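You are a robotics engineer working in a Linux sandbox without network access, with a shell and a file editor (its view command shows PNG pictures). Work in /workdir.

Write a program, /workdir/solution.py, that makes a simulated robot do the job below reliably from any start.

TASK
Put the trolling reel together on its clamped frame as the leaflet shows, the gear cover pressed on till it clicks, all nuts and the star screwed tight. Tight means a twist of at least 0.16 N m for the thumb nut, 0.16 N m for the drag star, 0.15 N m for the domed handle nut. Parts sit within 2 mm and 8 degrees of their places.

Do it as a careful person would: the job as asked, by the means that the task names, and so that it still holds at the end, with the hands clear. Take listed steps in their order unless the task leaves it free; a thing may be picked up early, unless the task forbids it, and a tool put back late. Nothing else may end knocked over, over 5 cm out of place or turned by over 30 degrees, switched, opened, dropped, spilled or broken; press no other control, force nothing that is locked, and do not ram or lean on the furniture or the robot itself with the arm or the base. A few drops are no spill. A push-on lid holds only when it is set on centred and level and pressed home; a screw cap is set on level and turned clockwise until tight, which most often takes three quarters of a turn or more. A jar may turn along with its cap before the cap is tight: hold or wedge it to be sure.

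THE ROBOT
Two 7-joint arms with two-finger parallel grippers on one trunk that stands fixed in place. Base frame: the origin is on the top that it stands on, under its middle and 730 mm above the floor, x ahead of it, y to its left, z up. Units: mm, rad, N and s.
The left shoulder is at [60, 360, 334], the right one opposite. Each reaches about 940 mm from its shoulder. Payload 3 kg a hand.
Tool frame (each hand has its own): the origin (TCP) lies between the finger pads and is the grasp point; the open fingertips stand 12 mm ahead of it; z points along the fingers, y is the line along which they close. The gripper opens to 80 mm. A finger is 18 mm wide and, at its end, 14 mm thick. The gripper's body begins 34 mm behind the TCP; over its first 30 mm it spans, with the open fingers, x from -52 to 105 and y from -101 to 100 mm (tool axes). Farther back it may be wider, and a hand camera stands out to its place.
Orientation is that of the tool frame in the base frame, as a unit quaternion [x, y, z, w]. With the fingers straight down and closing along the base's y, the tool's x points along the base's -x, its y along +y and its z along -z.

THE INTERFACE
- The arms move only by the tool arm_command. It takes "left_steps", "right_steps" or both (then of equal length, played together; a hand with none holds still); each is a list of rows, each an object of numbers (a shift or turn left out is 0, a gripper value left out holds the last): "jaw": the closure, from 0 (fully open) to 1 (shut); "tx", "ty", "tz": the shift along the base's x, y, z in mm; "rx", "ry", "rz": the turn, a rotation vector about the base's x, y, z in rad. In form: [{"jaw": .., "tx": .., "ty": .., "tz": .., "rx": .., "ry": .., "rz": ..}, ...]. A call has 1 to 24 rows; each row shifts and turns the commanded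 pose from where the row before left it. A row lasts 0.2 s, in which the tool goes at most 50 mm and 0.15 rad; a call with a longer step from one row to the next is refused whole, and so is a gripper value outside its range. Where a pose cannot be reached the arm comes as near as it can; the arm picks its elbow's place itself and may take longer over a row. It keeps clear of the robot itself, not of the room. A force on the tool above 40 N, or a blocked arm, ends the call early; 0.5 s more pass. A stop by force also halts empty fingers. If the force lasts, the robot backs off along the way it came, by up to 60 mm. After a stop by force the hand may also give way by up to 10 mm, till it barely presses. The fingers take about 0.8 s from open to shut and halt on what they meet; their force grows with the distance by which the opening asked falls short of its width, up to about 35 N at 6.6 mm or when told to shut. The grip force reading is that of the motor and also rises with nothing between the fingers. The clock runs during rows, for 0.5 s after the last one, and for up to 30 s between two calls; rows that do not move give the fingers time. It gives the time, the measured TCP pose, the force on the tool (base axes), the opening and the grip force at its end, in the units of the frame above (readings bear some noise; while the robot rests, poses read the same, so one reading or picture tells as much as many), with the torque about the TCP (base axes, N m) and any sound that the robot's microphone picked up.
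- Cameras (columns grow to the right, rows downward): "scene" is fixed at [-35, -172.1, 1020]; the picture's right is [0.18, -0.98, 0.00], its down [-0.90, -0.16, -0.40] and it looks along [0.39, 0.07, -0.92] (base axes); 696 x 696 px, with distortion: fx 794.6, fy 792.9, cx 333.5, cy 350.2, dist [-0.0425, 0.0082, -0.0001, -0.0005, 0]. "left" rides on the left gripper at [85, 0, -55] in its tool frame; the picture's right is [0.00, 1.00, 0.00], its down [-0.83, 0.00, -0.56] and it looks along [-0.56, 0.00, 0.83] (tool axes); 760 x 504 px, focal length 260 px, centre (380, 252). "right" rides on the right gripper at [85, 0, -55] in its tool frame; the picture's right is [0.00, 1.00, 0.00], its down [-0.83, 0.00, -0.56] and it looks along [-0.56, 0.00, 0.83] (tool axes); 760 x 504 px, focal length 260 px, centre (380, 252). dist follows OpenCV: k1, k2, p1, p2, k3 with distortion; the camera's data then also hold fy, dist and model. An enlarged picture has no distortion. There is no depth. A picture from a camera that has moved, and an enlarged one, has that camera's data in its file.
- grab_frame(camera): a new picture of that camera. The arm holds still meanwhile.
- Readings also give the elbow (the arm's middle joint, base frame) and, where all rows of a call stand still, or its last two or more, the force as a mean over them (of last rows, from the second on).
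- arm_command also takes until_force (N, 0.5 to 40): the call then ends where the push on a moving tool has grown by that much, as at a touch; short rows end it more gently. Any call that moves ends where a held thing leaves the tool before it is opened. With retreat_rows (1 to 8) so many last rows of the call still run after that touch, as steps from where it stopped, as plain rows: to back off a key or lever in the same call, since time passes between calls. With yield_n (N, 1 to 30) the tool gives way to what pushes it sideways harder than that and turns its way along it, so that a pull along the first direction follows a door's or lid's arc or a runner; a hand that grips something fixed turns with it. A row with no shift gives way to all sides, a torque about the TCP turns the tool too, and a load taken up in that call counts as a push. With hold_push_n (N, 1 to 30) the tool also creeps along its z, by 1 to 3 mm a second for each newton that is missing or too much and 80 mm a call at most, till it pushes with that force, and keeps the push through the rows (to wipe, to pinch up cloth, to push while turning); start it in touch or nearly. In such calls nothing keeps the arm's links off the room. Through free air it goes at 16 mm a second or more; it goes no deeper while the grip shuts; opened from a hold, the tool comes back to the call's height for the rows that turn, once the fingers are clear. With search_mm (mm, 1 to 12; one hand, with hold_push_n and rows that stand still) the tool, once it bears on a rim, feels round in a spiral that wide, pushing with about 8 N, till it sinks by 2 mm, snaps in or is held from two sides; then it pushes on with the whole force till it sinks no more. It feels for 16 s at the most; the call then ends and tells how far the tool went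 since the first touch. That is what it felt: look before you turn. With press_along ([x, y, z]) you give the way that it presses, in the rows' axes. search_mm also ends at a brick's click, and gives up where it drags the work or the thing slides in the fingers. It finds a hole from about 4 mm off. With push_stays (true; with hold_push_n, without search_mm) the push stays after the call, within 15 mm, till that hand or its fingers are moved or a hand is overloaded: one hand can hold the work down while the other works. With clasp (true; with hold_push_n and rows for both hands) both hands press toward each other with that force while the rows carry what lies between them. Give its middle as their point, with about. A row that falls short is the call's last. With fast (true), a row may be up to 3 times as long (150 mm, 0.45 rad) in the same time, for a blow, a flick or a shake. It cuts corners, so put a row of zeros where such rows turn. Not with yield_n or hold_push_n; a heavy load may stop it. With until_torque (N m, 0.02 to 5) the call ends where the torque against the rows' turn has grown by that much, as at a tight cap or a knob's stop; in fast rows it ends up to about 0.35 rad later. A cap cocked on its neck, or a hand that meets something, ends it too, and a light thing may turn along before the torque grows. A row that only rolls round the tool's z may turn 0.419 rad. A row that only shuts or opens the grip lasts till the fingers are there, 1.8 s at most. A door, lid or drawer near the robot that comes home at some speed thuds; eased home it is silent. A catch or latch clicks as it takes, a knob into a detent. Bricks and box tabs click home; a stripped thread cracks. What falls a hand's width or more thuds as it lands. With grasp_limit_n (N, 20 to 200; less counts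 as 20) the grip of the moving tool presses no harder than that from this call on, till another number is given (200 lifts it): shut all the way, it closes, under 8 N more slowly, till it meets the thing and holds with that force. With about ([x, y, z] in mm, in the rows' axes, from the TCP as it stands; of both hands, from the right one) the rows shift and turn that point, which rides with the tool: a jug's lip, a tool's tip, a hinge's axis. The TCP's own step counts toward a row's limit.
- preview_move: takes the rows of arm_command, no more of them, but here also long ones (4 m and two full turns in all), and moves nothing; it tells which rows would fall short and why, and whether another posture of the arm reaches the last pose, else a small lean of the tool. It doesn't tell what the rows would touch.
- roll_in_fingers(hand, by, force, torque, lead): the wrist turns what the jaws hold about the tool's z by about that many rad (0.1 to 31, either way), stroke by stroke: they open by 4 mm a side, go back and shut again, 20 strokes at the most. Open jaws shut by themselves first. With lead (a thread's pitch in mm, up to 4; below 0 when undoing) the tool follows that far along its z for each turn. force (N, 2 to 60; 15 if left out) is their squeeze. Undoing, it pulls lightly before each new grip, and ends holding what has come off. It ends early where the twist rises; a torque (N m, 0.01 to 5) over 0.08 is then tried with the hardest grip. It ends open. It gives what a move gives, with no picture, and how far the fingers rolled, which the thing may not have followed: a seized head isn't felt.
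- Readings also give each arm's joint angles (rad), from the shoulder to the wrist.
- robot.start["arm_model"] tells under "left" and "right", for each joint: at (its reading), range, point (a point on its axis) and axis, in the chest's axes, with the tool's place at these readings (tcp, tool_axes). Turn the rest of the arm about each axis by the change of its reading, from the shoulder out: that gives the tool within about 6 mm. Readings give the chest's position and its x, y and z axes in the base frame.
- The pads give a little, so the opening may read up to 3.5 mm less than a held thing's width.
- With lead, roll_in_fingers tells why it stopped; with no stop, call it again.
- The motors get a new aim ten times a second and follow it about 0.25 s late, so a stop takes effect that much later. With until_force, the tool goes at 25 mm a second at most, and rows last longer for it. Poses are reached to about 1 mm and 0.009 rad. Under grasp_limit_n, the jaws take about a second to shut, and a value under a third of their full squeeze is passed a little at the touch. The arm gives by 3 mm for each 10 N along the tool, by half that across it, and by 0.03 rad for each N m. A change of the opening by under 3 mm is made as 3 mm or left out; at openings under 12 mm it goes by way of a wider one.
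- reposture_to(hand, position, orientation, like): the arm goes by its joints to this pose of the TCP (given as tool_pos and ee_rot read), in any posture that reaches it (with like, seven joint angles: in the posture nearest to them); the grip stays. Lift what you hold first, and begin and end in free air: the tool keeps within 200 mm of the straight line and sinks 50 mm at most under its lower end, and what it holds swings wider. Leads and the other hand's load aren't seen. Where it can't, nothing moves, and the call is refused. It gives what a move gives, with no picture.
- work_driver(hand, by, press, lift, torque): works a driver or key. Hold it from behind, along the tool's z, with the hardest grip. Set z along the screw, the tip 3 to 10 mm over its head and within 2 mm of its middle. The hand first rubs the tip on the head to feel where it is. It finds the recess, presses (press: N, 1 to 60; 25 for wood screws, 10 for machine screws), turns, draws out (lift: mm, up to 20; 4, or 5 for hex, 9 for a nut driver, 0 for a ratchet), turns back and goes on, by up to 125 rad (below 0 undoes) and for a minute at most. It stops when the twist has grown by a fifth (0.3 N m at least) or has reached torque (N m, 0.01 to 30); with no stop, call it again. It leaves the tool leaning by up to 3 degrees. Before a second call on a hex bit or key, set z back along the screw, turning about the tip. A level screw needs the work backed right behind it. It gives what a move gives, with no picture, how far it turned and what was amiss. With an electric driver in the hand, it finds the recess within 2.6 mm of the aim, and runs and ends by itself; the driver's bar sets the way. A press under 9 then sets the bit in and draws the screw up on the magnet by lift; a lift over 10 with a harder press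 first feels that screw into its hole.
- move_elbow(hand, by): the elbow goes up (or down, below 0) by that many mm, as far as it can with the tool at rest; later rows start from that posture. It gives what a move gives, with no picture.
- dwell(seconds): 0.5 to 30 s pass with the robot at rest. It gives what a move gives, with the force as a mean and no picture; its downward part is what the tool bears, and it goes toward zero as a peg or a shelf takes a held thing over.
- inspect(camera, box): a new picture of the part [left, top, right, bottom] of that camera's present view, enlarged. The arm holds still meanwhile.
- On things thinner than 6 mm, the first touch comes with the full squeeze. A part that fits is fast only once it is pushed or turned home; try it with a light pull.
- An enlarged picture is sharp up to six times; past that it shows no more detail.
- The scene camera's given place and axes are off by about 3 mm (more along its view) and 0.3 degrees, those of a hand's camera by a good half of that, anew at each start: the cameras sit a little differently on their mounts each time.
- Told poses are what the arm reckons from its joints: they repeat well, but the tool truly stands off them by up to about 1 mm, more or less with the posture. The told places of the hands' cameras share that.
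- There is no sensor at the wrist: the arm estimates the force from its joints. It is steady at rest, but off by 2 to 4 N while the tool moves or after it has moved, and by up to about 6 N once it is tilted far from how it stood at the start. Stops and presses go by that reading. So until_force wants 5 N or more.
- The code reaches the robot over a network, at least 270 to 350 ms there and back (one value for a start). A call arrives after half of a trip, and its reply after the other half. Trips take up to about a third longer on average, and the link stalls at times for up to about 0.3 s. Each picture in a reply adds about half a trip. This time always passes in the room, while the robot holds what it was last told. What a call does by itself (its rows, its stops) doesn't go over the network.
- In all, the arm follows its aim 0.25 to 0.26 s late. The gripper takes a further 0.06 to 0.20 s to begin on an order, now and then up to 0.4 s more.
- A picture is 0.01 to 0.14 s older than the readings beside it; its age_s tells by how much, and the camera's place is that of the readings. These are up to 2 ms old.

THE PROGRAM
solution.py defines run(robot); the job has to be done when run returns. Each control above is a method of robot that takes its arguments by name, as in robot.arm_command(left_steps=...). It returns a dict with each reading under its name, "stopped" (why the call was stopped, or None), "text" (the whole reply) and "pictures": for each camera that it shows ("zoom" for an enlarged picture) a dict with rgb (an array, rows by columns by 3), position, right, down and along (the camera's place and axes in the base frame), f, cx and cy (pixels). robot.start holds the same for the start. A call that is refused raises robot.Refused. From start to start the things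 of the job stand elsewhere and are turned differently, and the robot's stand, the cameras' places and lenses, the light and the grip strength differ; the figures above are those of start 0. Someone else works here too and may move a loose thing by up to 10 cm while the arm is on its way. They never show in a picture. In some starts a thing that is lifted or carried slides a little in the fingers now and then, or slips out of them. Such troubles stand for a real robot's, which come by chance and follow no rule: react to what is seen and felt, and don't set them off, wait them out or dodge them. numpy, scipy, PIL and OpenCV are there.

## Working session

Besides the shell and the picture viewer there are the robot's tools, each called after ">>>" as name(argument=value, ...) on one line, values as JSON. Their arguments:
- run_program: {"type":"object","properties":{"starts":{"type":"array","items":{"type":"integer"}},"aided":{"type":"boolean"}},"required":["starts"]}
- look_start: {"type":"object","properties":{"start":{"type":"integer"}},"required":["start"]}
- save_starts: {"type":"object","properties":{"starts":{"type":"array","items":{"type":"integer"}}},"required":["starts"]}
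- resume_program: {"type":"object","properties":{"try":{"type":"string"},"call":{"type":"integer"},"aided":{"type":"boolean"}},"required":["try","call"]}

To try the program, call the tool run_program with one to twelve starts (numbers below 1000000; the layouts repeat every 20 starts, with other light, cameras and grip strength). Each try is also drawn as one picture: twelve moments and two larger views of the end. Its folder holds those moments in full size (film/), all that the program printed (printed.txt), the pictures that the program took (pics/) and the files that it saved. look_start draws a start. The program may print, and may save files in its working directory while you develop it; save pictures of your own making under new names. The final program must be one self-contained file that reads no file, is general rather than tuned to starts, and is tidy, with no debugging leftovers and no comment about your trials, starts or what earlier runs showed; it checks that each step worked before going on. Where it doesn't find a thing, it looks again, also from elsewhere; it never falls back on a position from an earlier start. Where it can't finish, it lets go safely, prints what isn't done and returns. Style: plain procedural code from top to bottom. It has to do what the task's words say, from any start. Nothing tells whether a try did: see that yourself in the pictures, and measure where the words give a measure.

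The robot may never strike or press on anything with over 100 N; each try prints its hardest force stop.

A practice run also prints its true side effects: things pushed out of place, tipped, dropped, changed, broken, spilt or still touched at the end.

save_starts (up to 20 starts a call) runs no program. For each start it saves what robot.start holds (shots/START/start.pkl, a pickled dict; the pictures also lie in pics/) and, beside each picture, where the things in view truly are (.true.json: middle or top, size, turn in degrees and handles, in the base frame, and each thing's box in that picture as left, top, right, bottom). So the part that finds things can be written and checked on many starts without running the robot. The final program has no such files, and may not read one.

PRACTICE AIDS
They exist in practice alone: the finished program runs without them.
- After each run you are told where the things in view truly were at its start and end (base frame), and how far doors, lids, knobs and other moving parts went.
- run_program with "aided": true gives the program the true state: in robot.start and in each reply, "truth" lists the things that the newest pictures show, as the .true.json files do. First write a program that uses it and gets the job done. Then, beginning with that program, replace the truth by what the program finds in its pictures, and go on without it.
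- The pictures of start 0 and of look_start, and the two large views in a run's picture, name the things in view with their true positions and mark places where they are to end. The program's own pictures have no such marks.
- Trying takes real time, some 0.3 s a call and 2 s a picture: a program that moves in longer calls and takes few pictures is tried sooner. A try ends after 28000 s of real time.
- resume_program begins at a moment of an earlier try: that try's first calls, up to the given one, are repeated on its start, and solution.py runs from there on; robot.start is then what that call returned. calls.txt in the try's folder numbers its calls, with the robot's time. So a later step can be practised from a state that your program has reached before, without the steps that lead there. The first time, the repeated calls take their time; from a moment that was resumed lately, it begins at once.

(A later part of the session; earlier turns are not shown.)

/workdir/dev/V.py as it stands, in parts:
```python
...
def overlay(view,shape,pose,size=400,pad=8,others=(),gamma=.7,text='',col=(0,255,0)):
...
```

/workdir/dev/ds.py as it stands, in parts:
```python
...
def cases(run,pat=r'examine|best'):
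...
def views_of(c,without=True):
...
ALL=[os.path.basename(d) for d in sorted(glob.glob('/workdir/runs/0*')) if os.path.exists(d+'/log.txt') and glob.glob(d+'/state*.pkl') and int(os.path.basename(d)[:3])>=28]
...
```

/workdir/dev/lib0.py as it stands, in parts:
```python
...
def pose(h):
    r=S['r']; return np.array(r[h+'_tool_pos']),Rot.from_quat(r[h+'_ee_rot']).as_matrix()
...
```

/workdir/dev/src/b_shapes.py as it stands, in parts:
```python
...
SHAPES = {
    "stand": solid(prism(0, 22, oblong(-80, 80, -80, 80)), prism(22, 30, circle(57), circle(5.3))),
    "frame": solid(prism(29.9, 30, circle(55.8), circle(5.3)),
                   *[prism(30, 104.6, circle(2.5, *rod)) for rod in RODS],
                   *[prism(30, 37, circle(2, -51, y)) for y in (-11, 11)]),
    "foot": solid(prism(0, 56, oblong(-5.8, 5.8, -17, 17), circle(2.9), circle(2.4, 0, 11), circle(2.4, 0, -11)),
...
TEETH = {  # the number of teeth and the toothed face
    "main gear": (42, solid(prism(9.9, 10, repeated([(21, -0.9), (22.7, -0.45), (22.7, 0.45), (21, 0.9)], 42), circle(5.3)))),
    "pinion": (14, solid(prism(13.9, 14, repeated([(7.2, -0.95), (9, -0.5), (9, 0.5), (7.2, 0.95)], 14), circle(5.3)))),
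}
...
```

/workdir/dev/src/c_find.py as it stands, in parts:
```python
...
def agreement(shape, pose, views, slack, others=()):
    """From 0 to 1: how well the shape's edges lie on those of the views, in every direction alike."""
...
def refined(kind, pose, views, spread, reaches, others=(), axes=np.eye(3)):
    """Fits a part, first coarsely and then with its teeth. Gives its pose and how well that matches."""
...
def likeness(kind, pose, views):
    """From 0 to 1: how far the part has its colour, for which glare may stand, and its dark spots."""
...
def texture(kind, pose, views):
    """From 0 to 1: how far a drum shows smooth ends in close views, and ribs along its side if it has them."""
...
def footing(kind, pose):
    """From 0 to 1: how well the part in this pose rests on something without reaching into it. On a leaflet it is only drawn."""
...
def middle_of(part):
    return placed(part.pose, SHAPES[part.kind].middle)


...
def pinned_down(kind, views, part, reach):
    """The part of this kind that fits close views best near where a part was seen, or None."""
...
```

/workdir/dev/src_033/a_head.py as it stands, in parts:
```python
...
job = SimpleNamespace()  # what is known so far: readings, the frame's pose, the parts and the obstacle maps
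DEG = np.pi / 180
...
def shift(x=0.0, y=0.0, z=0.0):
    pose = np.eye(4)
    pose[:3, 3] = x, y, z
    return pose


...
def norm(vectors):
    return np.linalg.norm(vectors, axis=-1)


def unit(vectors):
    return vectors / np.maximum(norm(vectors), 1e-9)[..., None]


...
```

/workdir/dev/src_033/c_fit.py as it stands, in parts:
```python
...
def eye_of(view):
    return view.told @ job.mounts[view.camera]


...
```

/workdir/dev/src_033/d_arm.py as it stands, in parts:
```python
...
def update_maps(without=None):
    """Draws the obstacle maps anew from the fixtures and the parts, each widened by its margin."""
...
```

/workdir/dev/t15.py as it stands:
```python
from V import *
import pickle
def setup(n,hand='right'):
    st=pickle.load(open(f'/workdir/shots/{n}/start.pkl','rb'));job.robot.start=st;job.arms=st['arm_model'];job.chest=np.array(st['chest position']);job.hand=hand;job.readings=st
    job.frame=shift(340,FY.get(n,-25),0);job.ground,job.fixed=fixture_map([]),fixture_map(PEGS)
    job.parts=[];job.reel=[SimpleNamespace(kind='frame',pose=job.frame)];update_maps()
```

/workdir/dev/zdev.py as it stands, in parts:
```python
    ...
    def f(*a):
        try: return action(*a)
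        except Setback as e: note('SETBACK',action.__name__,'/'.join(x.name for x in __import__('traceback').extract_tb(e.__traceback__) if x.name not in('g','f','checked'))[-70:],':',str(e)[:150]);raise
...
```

```bash
cd /workdir/dev; cat src/a_head.py src/b_shapes.py src/b_smap.py src/f_look.py
```

```text
"""Puts the trolling reel together on its clamped frame, in the order of the leaflet.

Every part is found by laying the edges of its model over pictures from the hand's camera. A part that lies
badly is first stood upright on a free spot. Each part is looked at again before it is gripped, while it is held
and after it is put on. Lengths are in mm, angles in rad, poses are 4 x 4 matrices in the base frame.
"""
from itertools import product
from types import SimpleNamespace

import cv2
import numpy as np
from scipy.spatial.transform import Rotation

job = SimpleNamespace()  # what is known so far: readings, the frame's pose, the parts and the obstacle maps
DEG = np.pi / 180


class Setback(Exception):
    """A step did not work out."""


# ---------------------------------------------------------------------------------------------------- poses

def shift(x=0.0, y=0.0, z=0.0):
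    pose = np.eye(4)
    pose[:3, 3] = x, y, z
    return pose


def turn(x=0.0, y=0.0, z=0.0):
    """The pose of a turn by the rotation vector (x, y, z)."""
    pose = np.eye(4)
    pose[:3, :3] = cv2.Rodrigues(np.array([x, y, z], float))[0]
    return pose


def turned_about(point, vector):
    return shift(*point) @ turn(*vector) @ shift(*-np.asarray(point))


def placed(pose, points):
    return np.asarray(points, float) @ pose[:3, :3].T + pose[:3, 3]


def inverse(pose):
    return np.linalg.inv(pose)


def difference(start, goal):
    """The shift and the rotation vector that lead from one pose to another."""
    return goal[:3, 3] - start[:3, 3], Rotation.from_matrix(goal[:3, :3] @ start[:3, :3].T).as_rotvec()


def yaw_of(pose):
    return np.arctan2(-pose[0, 1], pose[1, 1])


def norm(vectors):
    return np.linalg.norm(vectors, axis=-1)


def unit(vectors):
    return vectors / np.maximum(norm(vectors), 1e-9)[..., None]


def wrapped(angle, period=2 * np.pi):
    return (angle + period / 2) % period - period / 2


def grid(*axes):
    return np.stack(np.meshgrid(*axes, indexing="ij"), -1).reshape(-1, len(axes)).astype(float)


def downward(yaw, pitch=0.0):
    """The tool pointing down, pitched about its closing line. A pitch above zero lifts the camera's side."""
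    return turn(z=yaw) @ turn(y=np.pi + pitch)



# ---------------------------------------------------------------------------------------------------- shapes

def circle(radius, x=0.0, y=0.0):
    angles = np.linspace(0, 2 * np.pi, 4 * int(np.clip(radius, 5, 20)), endpoint=False)
    return np.c_[x + radius * np.cos(angles), y + radius * np.sin(angles)]


def oblong(left, right, front, back):
    return np.array([[left, front], [right, front], [right, back], [left, back]], float)


def repeated(corners, count):
    """An outline made of the same corners all the way round."""
    return np.vstack([np.dot(corners, turn(z=-2 * np.pi * step / count)[:2, :2]) for step in range(count)])


def hull(*outlines):
    return cv2.convexHull(np.vstack(outlines).astype(np.float32))[:, 0].astype(float)


def prism(low, high, *outlines, pose=np.eye(4)):
    """A block between two heights, with its edges and points on its skin. Outlines after the first are holes."""
    box = np.array([[*outlines[0].min(0), low], [*outlines[0].max(0), high]])
    mask = np.zeros((4 * np.ptp(box, axis=0)[:2] + 2).astype(int), np.uint8)
    cv2.fillPoly(mask, [np.rint(4 * (outline - box[0, :2]))[:, ::-1].astype(np.int32) for outline in outlines], 1)
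    up, edges = np.array([0, 0, 1.0]), []  # a piece of edge is its middle, its run and the normals of its two faces
    spacing = np.clip(np.ptp(box, axis=0).max() / 16, 1.5, 4)
    for number, outline in enumerate(outlines):
        corners = np.c_[outline, np.zeros(len(outline))]
        sides = np.roll(corners, -1, 0) - corners
        normals = unit(np.cross(sides, up)) * (-1 if number else 1)
        for corner, side, normal, previous in zip(corners, sides, normals, np.roll(normals, 1, 0)):
            for start, run, other in ((low, side, -up), (high, side, up), (low, (high - low) * up, previous)):
                count = max(1, round(norm(run) / spacing))
                edges += [[corner + start * up + (piece + 0.5) * run / count, run / count, normal, other] for piece in range(count)]
    edges = np.array(edges) @ pose[:3, :3].T
    edges[:, 0] += pose[:3, 3]
    faces = grid(*[np.arange(1, size, 8) for size in mask.shape]).astype(int)
    faces = faces[mask[tuple(faces.T)] > 0] / 4 + box[0, :2]
    skin = [edges[:, 0]] + [placed(pose, np.c_[faces, np.full(len(faces), z)]) for z in (low, high)]
    return SimpleNamespace(edges=edges, skin=np.vstack(skin), box=box, into=inverse(pose),
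                           mask=cv2.erode(mask, np.ones((3, 3)), borderValue=0))


def thinned(points, spacing):
    return points[np.unique(np.rint(points / spacing), axis=0, return_index=True)[1]]


def solid(*prisms):
    skin = thinned(np.vstack([block.skin for block in prisms]), 1.5)
    middle = (skin.min(0) + skin.max(0)) / 2
    return SimpleNamespace(prisms=prisms, edges=np.vstack([block.edges for block in prisms]), skin=skin,
                           middle=middle, radius=norm(skin - middle).max())


def hidden(shape, points, eye):
    """Which of the points the shape hides from the eye, all in the shape's own frame."""
    covered = np.zeros(len(points), bool)
    for block in shape.prisms:
        starts = placed(block.into, points)
        rays = placed(block.into, eye) - starts + 1e-6
        reach = (block.box[:, None] + [[[0.2]], [[-0.2]]] - starts) / rays
        enter, leave = reach.min(0).max(1).clip(0), reach.max(0).min(1).clip(None, 1)
        hit = enter < leave
        if hit.any():
            inside = starts[hit, :2] + rays[hit, :2] * np.linspace(enter[hit], leave[hit], 9)[..., None]
            index = np.rint(4 * (inside - block.box[0, :2])).astype(int)
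            covered[hit] |= block.mask[index[..., 0], index[..., 1]].any(0)
    return covered


def seen_edges(shape, eye):
    """The shape's creases and outlines that show from the eye."""
    points, _, first, second = shape.edges.transpose(1, 0, 2)
    facing = [((eye - points) * normal).sum(1) > 0 for normal in (first, second)]
    edges = shape.edges[np.where((first * second).sum(1) < 0.85, facing[0] | facing[1], facing[0] ^ facing[1])]
    return edges[~hidden(shape, edges[:, 0], eye)]


# Each part has its origin under its hole and is turned as in the finished reel.
RODS = [(-51.0, 0.0), (8.86, 50.23), (8.86, -50.23)]
SHAFT = (30.0, 0.0)
BLADE = np.array([(15, 19), (34, 24), (34, 32), (15, 37), (-15, 37), (-34, 32), (-34, 24), (-15, 19)], float)
SIDEWAYS = turn(z=np.pi / 2) @ turn(x=np.pi / 2)
SHAPES = {
    "stand": solid(prism(0, 22, oblong(-80, 80, -80, 80)), prism(22, 30, circle(57), circle(5.3))),
    "frame": solid(prism(29.9, 30, circle(55.8), circle(5.3)),
                   *[prism(30, 104.6, circle(2.5, *rod)) for rod in RODS],
                   *[prism(30, 37, circle(2, -51, y)) for y in (-11, 11)]),
    "foot": solid(prism(0, 56, oblong(-5.8, 5.8, -17, 17), circle(2.9), circle(2.4, 0, 11), circle(2.4, 0, -11)),
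                  prism(20, 36, oblong(-13.3, -5.8, -12, 12)), prism(-16.3, -13.3, BLADE, pose=SIDEWAYS)),
    "pillar": solid(prism(0, 56, circle(6), circle(2.9))),
    "spool": solid(prism(0, 10, circle(5)), prism(10.5, 12, circle(43)), prism(12, 59, circle(38.5)),
                   prism(59, 61, circle(43)), prism(61, 63, circle(9)), prism(63, 91, circle(5))),
    "head plate": solid(prism(3, 5, circle(60)), prism(0, 8, circle(55.8), circle(5.3), *[circle(2.9, *rod) for rod in RODS]),
                        prism(8, 9.5, circle(9, *SHAFT)),
                        prism(9.5, 54, circle(5, *SHAFT)), prism(54, 70, circle(3.1, *SHAFT))),
    "thumb nut": solid(prism(0, 4.2, circle(7)), prism(4.2, 14, circle(10.7), circle(2.9))),
    "main gear": solid(prism(0, 10, circle(22), circle(5.3))),
    "pinion": solid(prism(0, 14, circle(8.2), circle(5.3))),
    "black washer": solid(prism(0.4, 2.2, circle(18), circle(5.5))),
    "steel washer": solid(prism(0, 2.5, circle(16), circle(5.5))),
    "sleeve": solid(prism(0, 16, circle(8), circle(5.3))),
    "cover": solid(prism(0, 24, hull(circle(27.3), circle(14, -30)), circle(8.5))),
    "star": solid(prism(0, 10, repeated([(10.8, -6), (25.5, -3), (28, 0), (25.5, 3)], 6), circle(5.3))),
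    "handle": solid(prism(0, 5, hull(circle(8, 0, 48), circle(8, 0, -48)), oblong(-3.4, 3.4, -3.4, 3.4)),
                    *[prism(9, 26.5, circle(8.7, 0, y)) for y in (-48, 48)]),
    "domed nut": solid(prism(-0.1, 0, circle(3.1)), prism(0, 13.5, circle(10.7)), prism(13.5, 17.5, circle(0.2))),
}
COUNTS = {"pillar": 2, "thumb nut": 3}
TEETH = {  # the number of teeth and the toothed face
    "main gear": (42, solid(prism(9.9, 10, repeated([(21, -0.9), (22.7, -0.45), (22.7, 0.45), (21, 0.9)], 42), circle(5.3)))),
    "pinion": (14, solid(prism(13.9, 14, repeated([(7.2, -0.95), (9, -0.5), (9, 0.5), (7.2, 0.95)], 14), circle(5.3)))),
}
# Parts shaped like drums: the radius, the heights of both ends and whether the side is ribbed.
DRUMS = {"thumb nut": (10.7, 4.2, 14, True), "main gear": (21.5, 0, 10, True), "pinion": (8, 0, 14, True),
         "sleeve": (8, 0, 16, False), "domed nut": (10.7, 0, 13.5, True)}
# The turn about its own axis after which a part looks the same again, and the turns that lay it on its side.
PERIODS = {"stand": 90, "foot": 360, "head plate": 360, "cover": 360, "star": 60, "handle": 180}
LYING = {"foot": (90, -90), "handle": (90,), "pillar": (90,), "thumb nut": (90,), "pinion": (90,), "sleeve": (90,),
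         "domed nut": (90,)}
TALL = ("foot", "pillar")
REVERSIBLE = ("foot", "pillar", "pinion", "sleeve", "main gear", "black washer", "steel washer", "star")  # alike at both ends
# How each part looks: from and to which warmth (red against blue), and from and to which brightness.
BRASS, BLACK, PALE = (0.5, 1, 0, 256), (-1, 0.35, 0, 70), (-1, 0.35, 75, 256)
TINTS = {"stand": (0.15, 1, 0, 256), "thumb nut": BRASS, "main gear": BRASS, "star": BRASS, "head plate": BRASS, "cover": BLACK, "black washer": BLACK,
         "steel washer": PALE, "sleeve": PALE, "domed nut": (-1, 0.4, 0, 256), "pinion": (-1, 0.35, 0, 256),
         "handle": (-1, 0.45, 0, 110), "foot": (-1, 0.5, 0, 190), "pillar": (-1, 0.6, 0, 256), "spool": (-1, 1, 0, 256)}
DARK_SPOTS = {"foot": [(0, y, 55) for y in (-11, 0, 11)], "pillar": [(0, 0, 55)], "thumb nut": [(0, 0, 13)],
              "pinion": [(0, 0, 12)], "handle": [(0, -48, 18), (0, 48, 18)]}


# ---------------------------------------------------------------------------------------------------- the workplace

MAP_CORNER, MAP_CELL, MAP_SHAPE = np.array([-300, -1200]), 2.0, (650, 1200)
# The furniture round the frame, in the frame's axes: left, right, front, back and height of each block.
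FURNITURE = [(-140, 172, 102, 225, 8), (-140, 170, -353, -91, 8), (-140, 172, 302, 900, 8),  # boards
             (-130, 150, 318, 900, 40), (-10, 900, -900, -405, 180),  # the neighbour's things and the bench
             (-80, 80, -80, 80, 22), (-122, -92, -131, -123, 16), (-122, -92, -207, -199, 16)]  # frame's base, ribs
# Round fixtures: place, radius and height of the pegs, the spool's stand and the frame's clamps.
PEGS = [(-10, -235, 4, 26), (-10, -322, 4, 26), (10, 125, 4, 28), (10, 190, 4, 28), (145, 165, 3, 20), (75, 125, 3, 20),
        (75, 190, 3, 20), (110, -305, 20, 20), *[(x, y, 16, 42) for x in (-49, 49) for y in (-49, 49)]]
LEAFLETS = [(-276, 150), (440, 900)]  # each leans away from its foot, between two sides
LEAFLET_FOOT, LEAFLET_SLOPE, LEAFLET_TOP = 184, 1.73, 275


def cells(points):
    index = np.rint((points[..., :2] - MAP_CORNER) / MAP_CELL).astype(int)
    return index[..., 0].clip(0, MAP_SHAPE[0] - 1), index[..., 1].clip(0, MAP_SHAPE[1] - 1)


def widened(heights, margin):
    size = 2 * round(margin / MAP_CELL) + 1
    return cv2.dilate(heights, cv2.getStructuringElement(cv2.MORPH_ELLIPSE, (size, size)))


def map_spots():
    return (MAP_CORNER + MAP_CELL * grid(*map(np.arange, MAP_SHAPE))).reshape(*MAP_SHAPE, 2)


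def robot_map():
    """The height of the robot's own post, mast and feet, and of the scene camera where that stands low."""
    spots, camera = map_spots(), job.robot.start["pictures"]["scene"]["position"]
    x, y = spots[..., 0], np.abs(spots[..., 1])
    return np.select([(x < -10) & (y < 30), (norm(spots - camera[:2]) < 100) & (camera[2] < 750),
                      (np.hypot(x - 60, y - 360) < 96) | ((x < 50) & (np.abs(y - 360) < 98)),
                      (norm(spots) < 35) | ((np.abs(x) < 72) & (y < 27)), norm(spots) < 52], [900, 900, 420, 108, 52]).astype(np.float32)


def fixture_map(pegs):
    """The height of all that stands fixed: the robot and the furniture round the frame."""
    x, y = np.moveaxis((map_spots() - job.frame[:2, 3]) @ job.frame[:2, :2], 2, 0)
    blocks = [(height, (x > left) & (x < right) & (y > front) & (y < back)) for left, right, front, back, height in FURNITURE]
    blocks += [(height, np.hypot(x - peg_x, y - peg_y) < radius) for peg_x, peg_y, radius, height in pegs]
    blocks += [(np.minimum((x - LEAFLET_FOOT) * LEAFLET_SLOPE, LEAFLET_TOP), (y > front) & (y < back)) for front, back in LEAFLETS]
    heights = robot_map()
    for height, where in blocks:
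        np.maximum(heights, height * where, out=heights, casting="unsafe")
    return heights


# ---------------------------------------------------------------------------------------------------- looking

ON_TABLE = (1e-3, 1e-5, 1e-5)  # the spread of height and lean for what stands flat on the table
SMALL = ("thumb nut", "pinion", "sleeve", "domed nut")  # these may be mistaken for each other from afar


def picture(point, radius):
    """An enlarged picture of the point's surroundings from the working hand."""
    lens = job.robot.start["pictures"][job.hand]
    size, local = np.array(lens["rgb"].shape[1::-1]), placed(inverse(tool() @ CAMERA), point)
    half = np.clip(lens["f"] * radius * norm(local) / local[2] ** 2 / size[1], 1 / 12, 1 / 2) * size
    middle = (lens["f"] * local[:2] / local[2] + [lens["cx"], lens["cy"]]).clip(half, size - half)
    reply = call("inspect", camera=job.hand, box=np.r_[middle - half, middle + half].astype(int).tolist())
    view = view_of(reply["pictures"]["zoom"], job.hand)
    fingers = [prism(low[2], high[2], oblong(low[0], high[0], low[1], high[1])) for low, high in finger_boxes(reading("grip_width"))]
    view.blockers = [(solid(*fingers), tool())]
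    return view


def look(point, radius, distance, slant=0.0, unlike=()):
    """Takes the hand's camera to a clear place, about that far from the point and at that slant, and takes a picture.

    Unlike lists views whose lines of sight are to be avoided.
    """
    poses, costs = [], []
    for yaw, pitch, ray, farther in product(YAWS[::2], (0, 15, 30, 45, -15), (5, 20, 35), (1, 1.4)):
        pose = downward(yaw * DEG, pitch * DEG)
        way = pose[:3, :3] @ [np.sin(ray * DEG), 0, -np.cos(ray * DEG)]
        poses.append(shift(*(point + farther * distance * way - pose[:3, :3] @ CAMERA[:3, 3])) @ pose)
        cut_off = max(np.arctan(radius / distance / farther) - (ray + 10) * DEG, 0)
        costs.append(abs(np.arccos(way[2].clip(0, 1)) - slant) * 6 + abs(pitch) / 45 + ray / 70 + 4 * (farther - 1) + 6 * cut_off)
    poses = np.array(poses)
    eyes = (poses @ CAMERA)[:, :3, 3]
    costs += 5 * ~in_sight(point, eyes, job.maps[2])
    for view in unlike:
        costs += 15 * (0.55 - norm(unit(eyes - point) - unit(eye_of(view)[:3, 3] - point))).clip(0)
    travel_to_best(poses, costs, 80)
    return picture(point, radius)


def two_looks(point, radius, slant, unlike=()):
    first = look(point, radius, 110 + 0.75 * radius, slant, unlike)
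    return [first, look(point, radius, 110 + 0.75 * radius, 40 * DEG, [first, *unlike])]


def find_frame():
    """Finds the frame roughly by its square base, from high above."""
    job.fixed = robot_map()
    job.unseen = LEAFLET_TOP + 15
    update_maps()
    for hand in HANDS[::-1]:
        job.hand = hand
        park()
    for hand, places in (("right", (-400, -100)), ("left", (400, 100)), ("right", (-550, -250, 50))):
        use(hand)
        views = [look(np.array([340.0, y, 0]), 300, 500 - 40 * (len(job.failures) % 3)) for y in places]
        job.ground = job.heights = np.zeros(MAP_SHAPE, np.float32)
        found = candidates(["stand"], views, np.array([100, min(places) - 250]), np.array([600, max(places) + 250]), count=5)
        poses = [shift(*part.pose[:2, 3]) @ turn(z=wrapped(yaw_of(part.pose), np.pi / 2)) for part in found]
        poses = [fit(SHAPES["stand"], pose, views, [8, 8, *ON_TABLE, 0.1], (10, 5, 2.5)) for pose in poses]
        scores = [agreement(SHAPES["stand"], pose, views, 1.3) for pose in poses]
        if max(scores, default=0) > 0.5:
            return poses[np.argmax(scores)]
    raise Setback("the frame was not found")


def calibrate():
    """Looks at the frame from all sides, to learn how the working hand's camera sits. Gives the frame's pose and the views."""
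    side, foot, views = 1 if job.hand == "right" else -1, shoulder(job.hand) * [1, 1, 0], []
    away = job.frame[:3, 3] - foot
    for height, yaw in ((240, 0), (240, 150), (140, 150), (140, 60), (140, -30)):
        choices = grid(np.arange(-140, 141, 20), (0, 30, 60), (0, 20, -20, 40, -40))
        poses = [shift(*(foot + away + out * unit(away) + [ahead, 0, height]))
                 @ downward(np.arctan2(away[1], away[0]) + side * (yaw + more) * DEG) for out, ahead, more in choices]
        travel_to_best(np.array(poses), np.abs(choices) @ [0.05, 0.05, 0.1], 80)
        views.append(picture(placed(job.frame, [0, 0, 60]), 75))
    fits = []
    for offset in sorted(grid(*[(0, 3, -3)] * 3), key=norm):
        job.mounts[job.hand] = shift(*offset)
        pose = fit(SHAPES["frame"], job.frame, views, [10, 10, *ON_TABLE, 0.05], (12, 6))
        for reaches in ((6, 4), (4, 3, 1.5), (1.5, 0.8, 0.6)):
            pose = fit(SHAPES["frame"], pose, views, [5, 5, *ON_TABLE, 0.05], reaches, mount=True)
        fits.append((agreement(SHAPES["frame"], pose, views, 0.5), pose, job.mounts[job.hand]))
        if fits[-1][0] > 0.82:
            break
    score, pose, job.mounts[job.hand] = max(fits, key=lambda tried: tried[0])
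    if score < 0.55:
        raise Setback("the frame does not look as it should")
    return pose, views


def set_frame(pose):
    job.frame = pose
    job.ground, job.fixed = fixture_map([]), fixture_map(PEGS)
    update_maps()


def survey(views=()):
    """Looks over the whole workplace, each time from other places, and lists the loose parts anew."""
    use(nearest_hand(job.frame[:3, 3]))
    job.surveys += 1
    aside = 40 * (job.surveys > 1) * np.array([np.cos(2.4 * job.surveys), np.sin(2.4 * job.surveys), 0])
    views = list(views)
    for row, x in enumerate((-230, -40, 150)):
        views += [look(placed(job.frame, [x, y, 0]) + aside, 170, 330) for y in (-250, 0, 250)[::(-1) ** row]]
    kinds = [kind for kind in GRIPS if sum(part.kind == kind for part in job.reel) < COUNTS.get(kind, 1)]
    job.parts, job.unseen, job.stale = [], 0, False
    update_maps()
    found = candidates(kinds, views, job.frame[:2, 3] - [330, 380], job.frame[:2, 3] + [290, 340], 0, 5, job.dropped)
    job.parts = chosen([part for part in doubted(found) if part.score > 0.1], job.reel)[len(job.reel):]
    update_maps()


def doubts(part):
    """How often a part of this kind was looked for in vain at this place."""
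    return sum(part.kind == kind and norm(middle_of(part) - place) < 15 for kind, place in job.mistakes)


def doubted(found):
    for part in found:
        part.score /= 2 ** doubts(part)
    return found


def hunt(kind, point):
    """Looks round the point for a part that may lie any way and on top of anything, and lists it. Tells whether it was there."""
    use(nearest_hand(job.frame[:3, 3]) if norm(point - shoulder(job.hand)) > 700 else job.hand)
    update_maps()
    point = np.r_[point[:2], job.heights[cells(point)]]
    views = [look(point, 110, 210)]
    for _ in range(2):
        views.append(look(point, 110, 210, 30 * DEG, views))
    highest = min(widened(job.heights, 60)[cells(point)], 160)
    found = [part for base in range(0, int(highest) + 5, 32) for part in candidates([kind], views, point[:2] - 100, point[:2] + 100, base, 3, [kind])]
    found = [part for part in doubted(found) if part.score > 0.25]
    if found:
        alike = [part for part in job.parts if part.kind == kind] + [max(found, key=lambda part: part.score)]
        wanted = sum(step.kind == kind and not step.part for step in job.steps)
        job.parts = [part for part in job.parts if part.kind != kind] + sorted(alike, key=lambda part: -part.score)[:wanted]
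        update_maps()
    return bool(found)


def examine(part):
    """Looks at a loose part from close by and corrects its pose. Gives the views."""
    views = two_looks(middle_of(part), SHAPES[part.kind].radius + 15, 0)
    update_maps(without=part)
    found = pinned_down(part.kind, views, part, 20)
    rivals = [pinned_down(kind, views, part, 8) for kind in SMALL if part.kind in SMALL and kind != part.kind]
    least = 0.42 if doubts(part) > 1 else 0.5
    if not found or found.score < max([least] + [rival.score - 0.05 for rival in rivals if rival]):
        job.mistakes.append((part.kind, middle_of(part)))
        job.stale = True
        raise Setback(f"the {part.kind} is not where it was seen")
    part.pose = shift(z=min(sunk(body(found)), 2.5)) @ found.pose
    update_maps()
    return views


def seen_on_reel(step, views, rises):
    """The pose of the step's part that fits the views best, about one of the rises over its seat, and how well it fits."""
    others = [(SHAPES[part.kind], part.pose) for part in job.reel if part is not step.part]
    pose, yaws = step.part.pose, np.arange(0, 60, 12) * DEG if step.kind == "star" else [0]
    seeds = [pose] + [shift(z=step.seat[2, 3] + rise - pose[2, 3]) @ pose @ turn(z=yaw) for rise, yaw in product(rises, yaws)]
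    fits = [refined(step.kind, seed, views, [0.5, 0.5, 1.5, 0.01, 0.01, 0.1], (2, 1, 0.6), others) for seed in seeds]
    return max(fits, key=lambda pair: pair[1] * (1.15 if abs(pair[0][2, 3] - pose[2, 3]) < 1 else 1))
```

```bash
cd /workdir/dev; cat ds.py; cat O.py
```

```text
"""examine / held / hunt cases from logs"""
from t15 import *
import re
def load_state(run):
    s=int(run.split('start')[1]);setup(s%20)
    F=sorted(glob.glob(f'/workdir/runs/{run}/state*.pkl'),key=lambda f:int(f.split('_')[-1][:-4]));return [pickle.load(open(f,'rb')) for f in F]
def cases(run,pat=r'examine|best'):
    calls=[(int(l.split()[0]),float(l.split()[1]),l.split()[3]) for l in open(f'/workdir/runs/{run}/calls.txt') if len(l.split())>3]
    Z=sorted(int(os.path.basename(f).split('_')[0]) for f in glob.glob(f'/workdir/runs/{run}/pics/*_zoom.png'))
    ins=[(n,t) for n,t,k in calls if k=='inspect'];pic=dict(zip([n for n,t in ins],Z));L=open(f'/workdir/runs/{run}/log.txt').read().split('\n');hand='right';out=[]
    for i,l in enumerate(L):
        m=re.match(r'\d+    \. ([lr]) ',l)
        if m: hand={'l':'left','r':'right'}[m[1]]
        m=re.match(r'(\d+) +('+pat+r') ([a-z ]+?)(\*?) \[(.*?)\] y(\S+) t(\S+) (?:up(\S+))?',l)
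        if not m or m[2]=='best' and 'examine' not in L[i+1]: continue
        t=int(m[1]);ns=[n for n,tt in ins if tt<=t+1.7][-2:]
        tr=re.findall(r'([a-z ]+)\[([^\]]*)\]y(\S+?)t(\d+);',l)
        out.append(SimpleNamespace(run=run,t=t,ok=m[2]=='examine',kind=m[3],dropped=bool(m[4]),pos=np.array(m[5].split(),float),yaw=float(m[6]),tilt=float(m[7]),up=m[8] and float(m[8]),ns=ns,pics=[pic[n] for n in ns],hand=hand,truth=tr,o=re.search(r' o(\d+)',l)[1]))
    return out
_st={}
def views_of(c,without=True):
    if c.run not in _st: _st.clear();_st[c.run]=load_state(c.run);_st['f']=None
    S=_st[c.run];d=([d for d in S if d['calls']<=c.ns[0]] or S[:1])[-1]
    vars(job).update({k:v for k,v in d['job'].items() if k!='hand'});job.steps=d['steps'];job.unseen=0;job.hand=c.hand
    if _st['f'] is None: set_frame(job.frame);_st['f']=1
    job.parts=[p for p in job.parts if norm(middle_of(p)-c.pos)>30];update_maps();V=[]
    for n in c.pics:
        v=view_of(vt.load(f'/workdir/runs/{c.run}/pics/{n:03d}_zoom.png'),c.hand)
        fingers=[prism(low[2],high[2],oblong(low[0],high[0],low[1],high[1])) for low,high in finger_boxes(80)]
        v.blockers=[(solid(*fingers),v.told@inverse(CAMERA))];V.append(v)
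    return V
ALL=[os.path.basename(d) for d in sorted(glob.glob('/workdir/runs/0*')) if os.path.exists(d+'/log.txt') and glob.glob(d+'/state*.pkl') and int(os.path.basename(d)[:3])>=28]
if __name__=='__main__':
    import collections
    C=[c for r in ALL for c in cases(r)];print(len(ALL),len(C),collections.Counter((c.kind,c.ok,c.tilt>5) for c in C))
import sys,glob,cv2,numpy as np,re
ims=[]
for a in sys.argv[1:]:
    s,n=a.split('o');d=sorted(glob.glob(f'/workdir/runs/*_start{s}'))[-1];im=cv2.imread(glob.glob(f'{d}/o{int(n):03d}_*.jpg')[0]);cv2.putText(im,s,(2,30),0,.5,(255,255,0),1);ims.append(im)
rows=[[]]
for im in ims:
    if sum(i.shape[1] for i in rows[-1])+im.shape[1]>1320: rows.append([])
    rows[-1].append(im)
cv2.imwrite('/workdir/v/a.png',np.vstack([np.pad(np.hstack(r),((0,0),(0,1320-sum(i.shape[1] for i in r)),(0,0))) for r in rows]))
```

```bash
cd /workdir/dev; export OMP_NUM_THREADS=1; cat > t51.py <<'E'
from ds import *
ims=[]
for run in ALL:
    for c in cases(run):
        if run.split('start')[1]+'o'+c.o not in sys.argv: continue
        V=views_of(c);eye=[eye_of(v) for v in V]
        A=0;b=0
        for v,e in zip(V,eye):
            d=e[:3,:3]@unit(np.r_[(v.size/2-v.centre)/v.f,1]);P=np.eye(3)-np.outer(d,d);A=A+P;b=b+P@e[:3,3]
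        p=np.linalg.solve(A,b);job.parts=[q for q in job.parts if norm(middle_of(q)-p)>30];update_maps()
        part=SimpleNamespace(kind=c.kind,pose=shift(*(p-SHAPES[c.kind].middle)),dropped=c.dropped or not c.ok)
        t=time.time();f=pinned_down(c.kind,V,part,20);t=time.time()-t
        sh=TEETH[c.kind][1] if c.kind in TEETH and f.pose[2,2]>.8 else SHAPES[c.kind]
        txt=f"{run[-3:]}o{c.o} {c.kind} "+(f"{f.score:.2f} ag{agreement(sh,f.pose,V,.5):.2f} lk{likeness(c.kind,f.pose,V):.2f} tx{texture(c.kind,f.pose,V):.2f} ft{footing(c.kind,f.pose):.2f} t{np.arccos(f.pose[2,2].clip(-1,1))/DEG:.0f} {middle_of(f).round()}" if f else 'none')
        print(txt,'| was',c.ok,c.tilt,[(x[1],x[3]) for x in c.truth],'%.0fs'%t,flush=True)
        ims.append(np.hstack([overlay(v,SHAPES[c.kind],f.pose,330,text=txt[:22] if v is V[0] else '') for v in V]))
ims+=[0*ims[0]]*(-len(ims)%2)
cv2.imwrite('/workdir/v/a.png',np.vstack([np.hstack(ims[i:i+2]) for i in range(0,len(ims),2)]))
E
python3 t51.py 118o60 116o71 116o78 116o89 109o29 69o24 100o37 60o23
```

```text
t60o23 thumb nut 0.48 ag0.75 lk1.00 tx1.00 ft0.73 t5 [85. 40.  4.] | was True 5.2 [] 1s
t69o24 thumb nut 0.21 ag0.59 lk0.85 tx0.49 ft1.00 t92 [380. 257.  11.] | was True 89.4 [('379.0, 251.0, 11.0', '90')] 1s
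100o37 pinion 0.50 ag1.00 lk0.50 tx1.00 ft1.00 t0 [249. 118.  15.] | was False 0.3 [] 2s
109o29 thumb nut 0.30 ag0.42 lk0.85 tx0.97 ft1.00 t86 [379. 253.  12.] | was True 88.9 [('379.0, 251.0, 11.0', '90')] 1s
116o71 domed nut 0.40 ag0.54 lk0.85 tx1.00 ft1.00 t105 [ 150. -135.   10.] | was True 0.0 [('146.0, -135.0, 11.0', '90')] 1s
116o78 domed nut 0.36 ag0.62 lk0.85 tx0.79 ft1.00 t75 [ 522. -247.   19.] | was False 58.2 [] 2s
116o89 domed nut 0.48 ag0.78 lk0.85 tx0.99 ft0.83 t59 [ 524. -246.   16.] | was False 59.1 [] 2s
118o60 domed nut 0.32 ag0.59 lk0.75 tx0.82 ft1.00 t30 [ 381. -393.   11.] | was False 16.0 [] 2s
```

View /workdir/v/a.png

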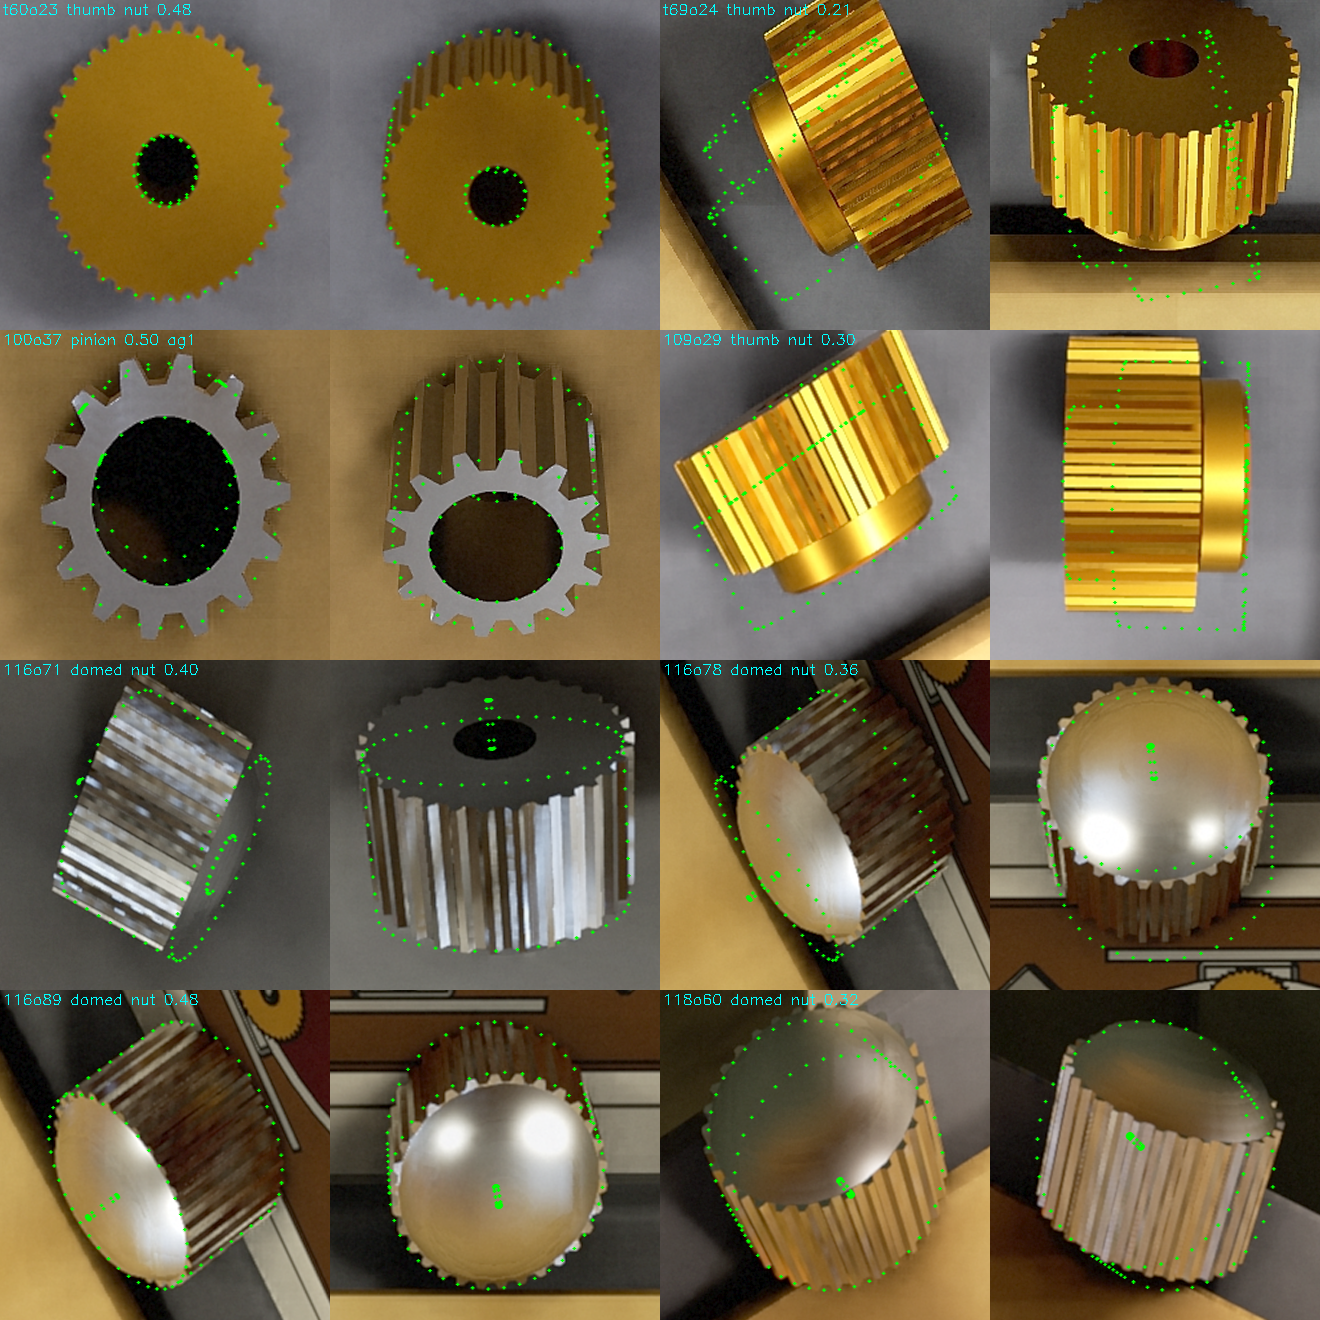

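```bash
cd /workdir/dev; export OMP_NUM_THREADS=1; cat > t52.py <<'E'
from ds import *
ims=[]
rng=np.random.default_rng(0)
for run in ALL:
    for c in cases(run):
        if run.split('start')[1]+'o'+c.o not in sys.argv: continue
        V=views_of(c);eye=[eye_of(v) for v in V]
        A=0;b=0
        for v,e in zip(V,eye):
            d=e[:3,:3]@unit(np.r_[(v.size/2-v.centre)/v.f,1]);P=np.eye(3)-np.outer(d,d);A=A+P;b=b+P@e[:3,3]
        p=np.linalg.solve(A,b);job.parts=[q for q in job.parts if norm(middle_of(q)-p)>30];update_maps()
        part=SimpleNamespace(kind=c.kind,pose=shift(*(p-SHAPES[c.kind].middle)),dropped=c.dropped or not c.ok)
        f=pinned_down(c.kind,V,part,20);m=middle_of(f);R=[];t=time.time()
        for k in range(600):
            seed=shift(*(m+rng.normal(0,3,3)));seed[:3,:3]=Rotation.random(random_state=rng.integers(1<<30)).as_matrix();seed=seed@shift(*-SHAPES[c.kind].middle)
            P,s=refined(c.kind,seed,V,[3,3,3,.3,.3,.3],(3,3,1.5,.6));R.append((s*texture(c.kind,P,V),s,P,k))
        R.sort(key=lambda r:-r[0]);t=time.time()-t
        print(run,c.o,c.kind,'%.0fs'%t,[(round(r[0],2),round(r[1],2),round(np.arccos(r[2][2,2].clip(-1,1))/DEG)) for r in R[:10]],flush=True)
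        ims.append(np.hstack([overlay(v,SHAPES[c.kind],R[0][2],330,text=c.o if v is V[0] else '') for v in V]))
ims+=[0*ims[0]]*(-len(ims)%2)
cv2.imwrite('/workdir/v/a.png',np.vstack([np.hstack(ims[i:i+2]) for i in range(0,len(ims),2)]))
E
python3 t52.py 118o60 116o71 116o78 116o89 109o29 69o24
```

```text
028_start69 24 thumb nut 15s [(np.float64(0.9), np.float64(0.9), 89), (np.float64(0.89), np.float64(0.89), 89), (np.float64(0.89), np.float64(0.89), 90), (np.float64(0.89), np.float64(0.89), 90), (np.float64(0.87), np.float64(0.87), 90), (np.float64(0.75), np.float64(0.75), 95), (np.float64(0.57), np.float64(0.6), 87), (np.float64(0.55), np.float64(0.57), 84), (np.float64(0.54), np.float64(0.56), 102), (np.float64(0.51), np.float64(0.65), 90)]
033_start109 29 thumb nut 13s [(np.float64(0.86), np.float64(0.86), 92), (np.float64(0.86), np.float64(0.86), 92), (np.float64(0.85), np.float64(0.85), 94), (np.float64(0.84), np.float64(0.84), 94), (np.float64(0.83), np.float64(0.83), 89), (np.float64(0.82), np.float64(0.82), 93), (np.float64(0.78), np.float64(0.78), 89), (np.float64(0.76), np.float64(0.76), 93), (np.float64(0.73), np.float64(0.73), 92), (np.float64(0.66), np.float64(0.71), 89)]
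033_start116 71 domed nut 17s [(np.float64(0.85), np.float64(0.85), 89), (np.float64(0.84), np.float64(0.84), 90), (np.float64(0.84), np.float64(0.84), 90), (np.float64(0.83), np.float64(0.83), 89), (np.float64(0.83), np.float64(0.83), 90), (np.float64(0.82), np.float64(0.82), 89), (np.float64(0.81), np.float64(0.82), 89), (np.float64(0.8), np.float64(0.8), 91), (np.float64(0.8), np.float64(0.8), 93), (np.float64(0.78), np.float64(0.79), 91)]
033_start116 78 domed nut 15s [(np.float64(0.69), np.float64(0.71), 55), (np.float64(0.68), np.float64(0.72), 58), (np.float64(0.59), np.float64(0.66), 63), (np.float64(0.58), np.float64(0.62), 53), (np.float64(0.56), np.float64(0.64), 56), (np.float64(0.55), np.float64(0.67), 55), (np.float64(0.54), np.float64(0.68), 36), (np.float64(0.54), np.float64(0.63), 69), (np.float64(0.53), np.float64(0.65), 28), (np.float64(0.52), np.float64(0.62), 120)]
033_start116 89 domed nut 16s [(np.float64(0.77), np.float64(0.78), 59), (np.float64(0.77), np.float64(0.78), 59), (np.float64(0.77), np.float64(0.78), 59), (np.float64(0.77), np.float64(0.77), 58), (np.float64(0.77), np.float64(0.77), 59), (np.float64(0.76), np.float64(0.77), 58), (np.float64(0.75), np.float64(0.76), 60), (np.float64(0.75), np.float64(0.76), 58), (np.float64(0.75), np.float64(0.76), 58), (np.float64(0.75), np.float64(0.76), 62)]
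033_start118 60 domed nut 14s [(np.float64(0.74), np.float64(0.74), 31), (np.float64(0.73), np.float64(0.73), 29), (np.float64(0.73), np.float64(0.73), 29), (np.float64(0.73), np.float64(0.73), 30), (np.float64(0.69), np.float64(0.69), 34), (np.float64(0.68), np.float64(0.68), 150), (np.float64(0.68), np.float64(0.68), 148), (np.float64(0.68), np.float64(0.68), 147), (np.float64(0.67), np.float64(0.67), 148), (np.float64(0.67), np.float64(0.67), 151)]
```

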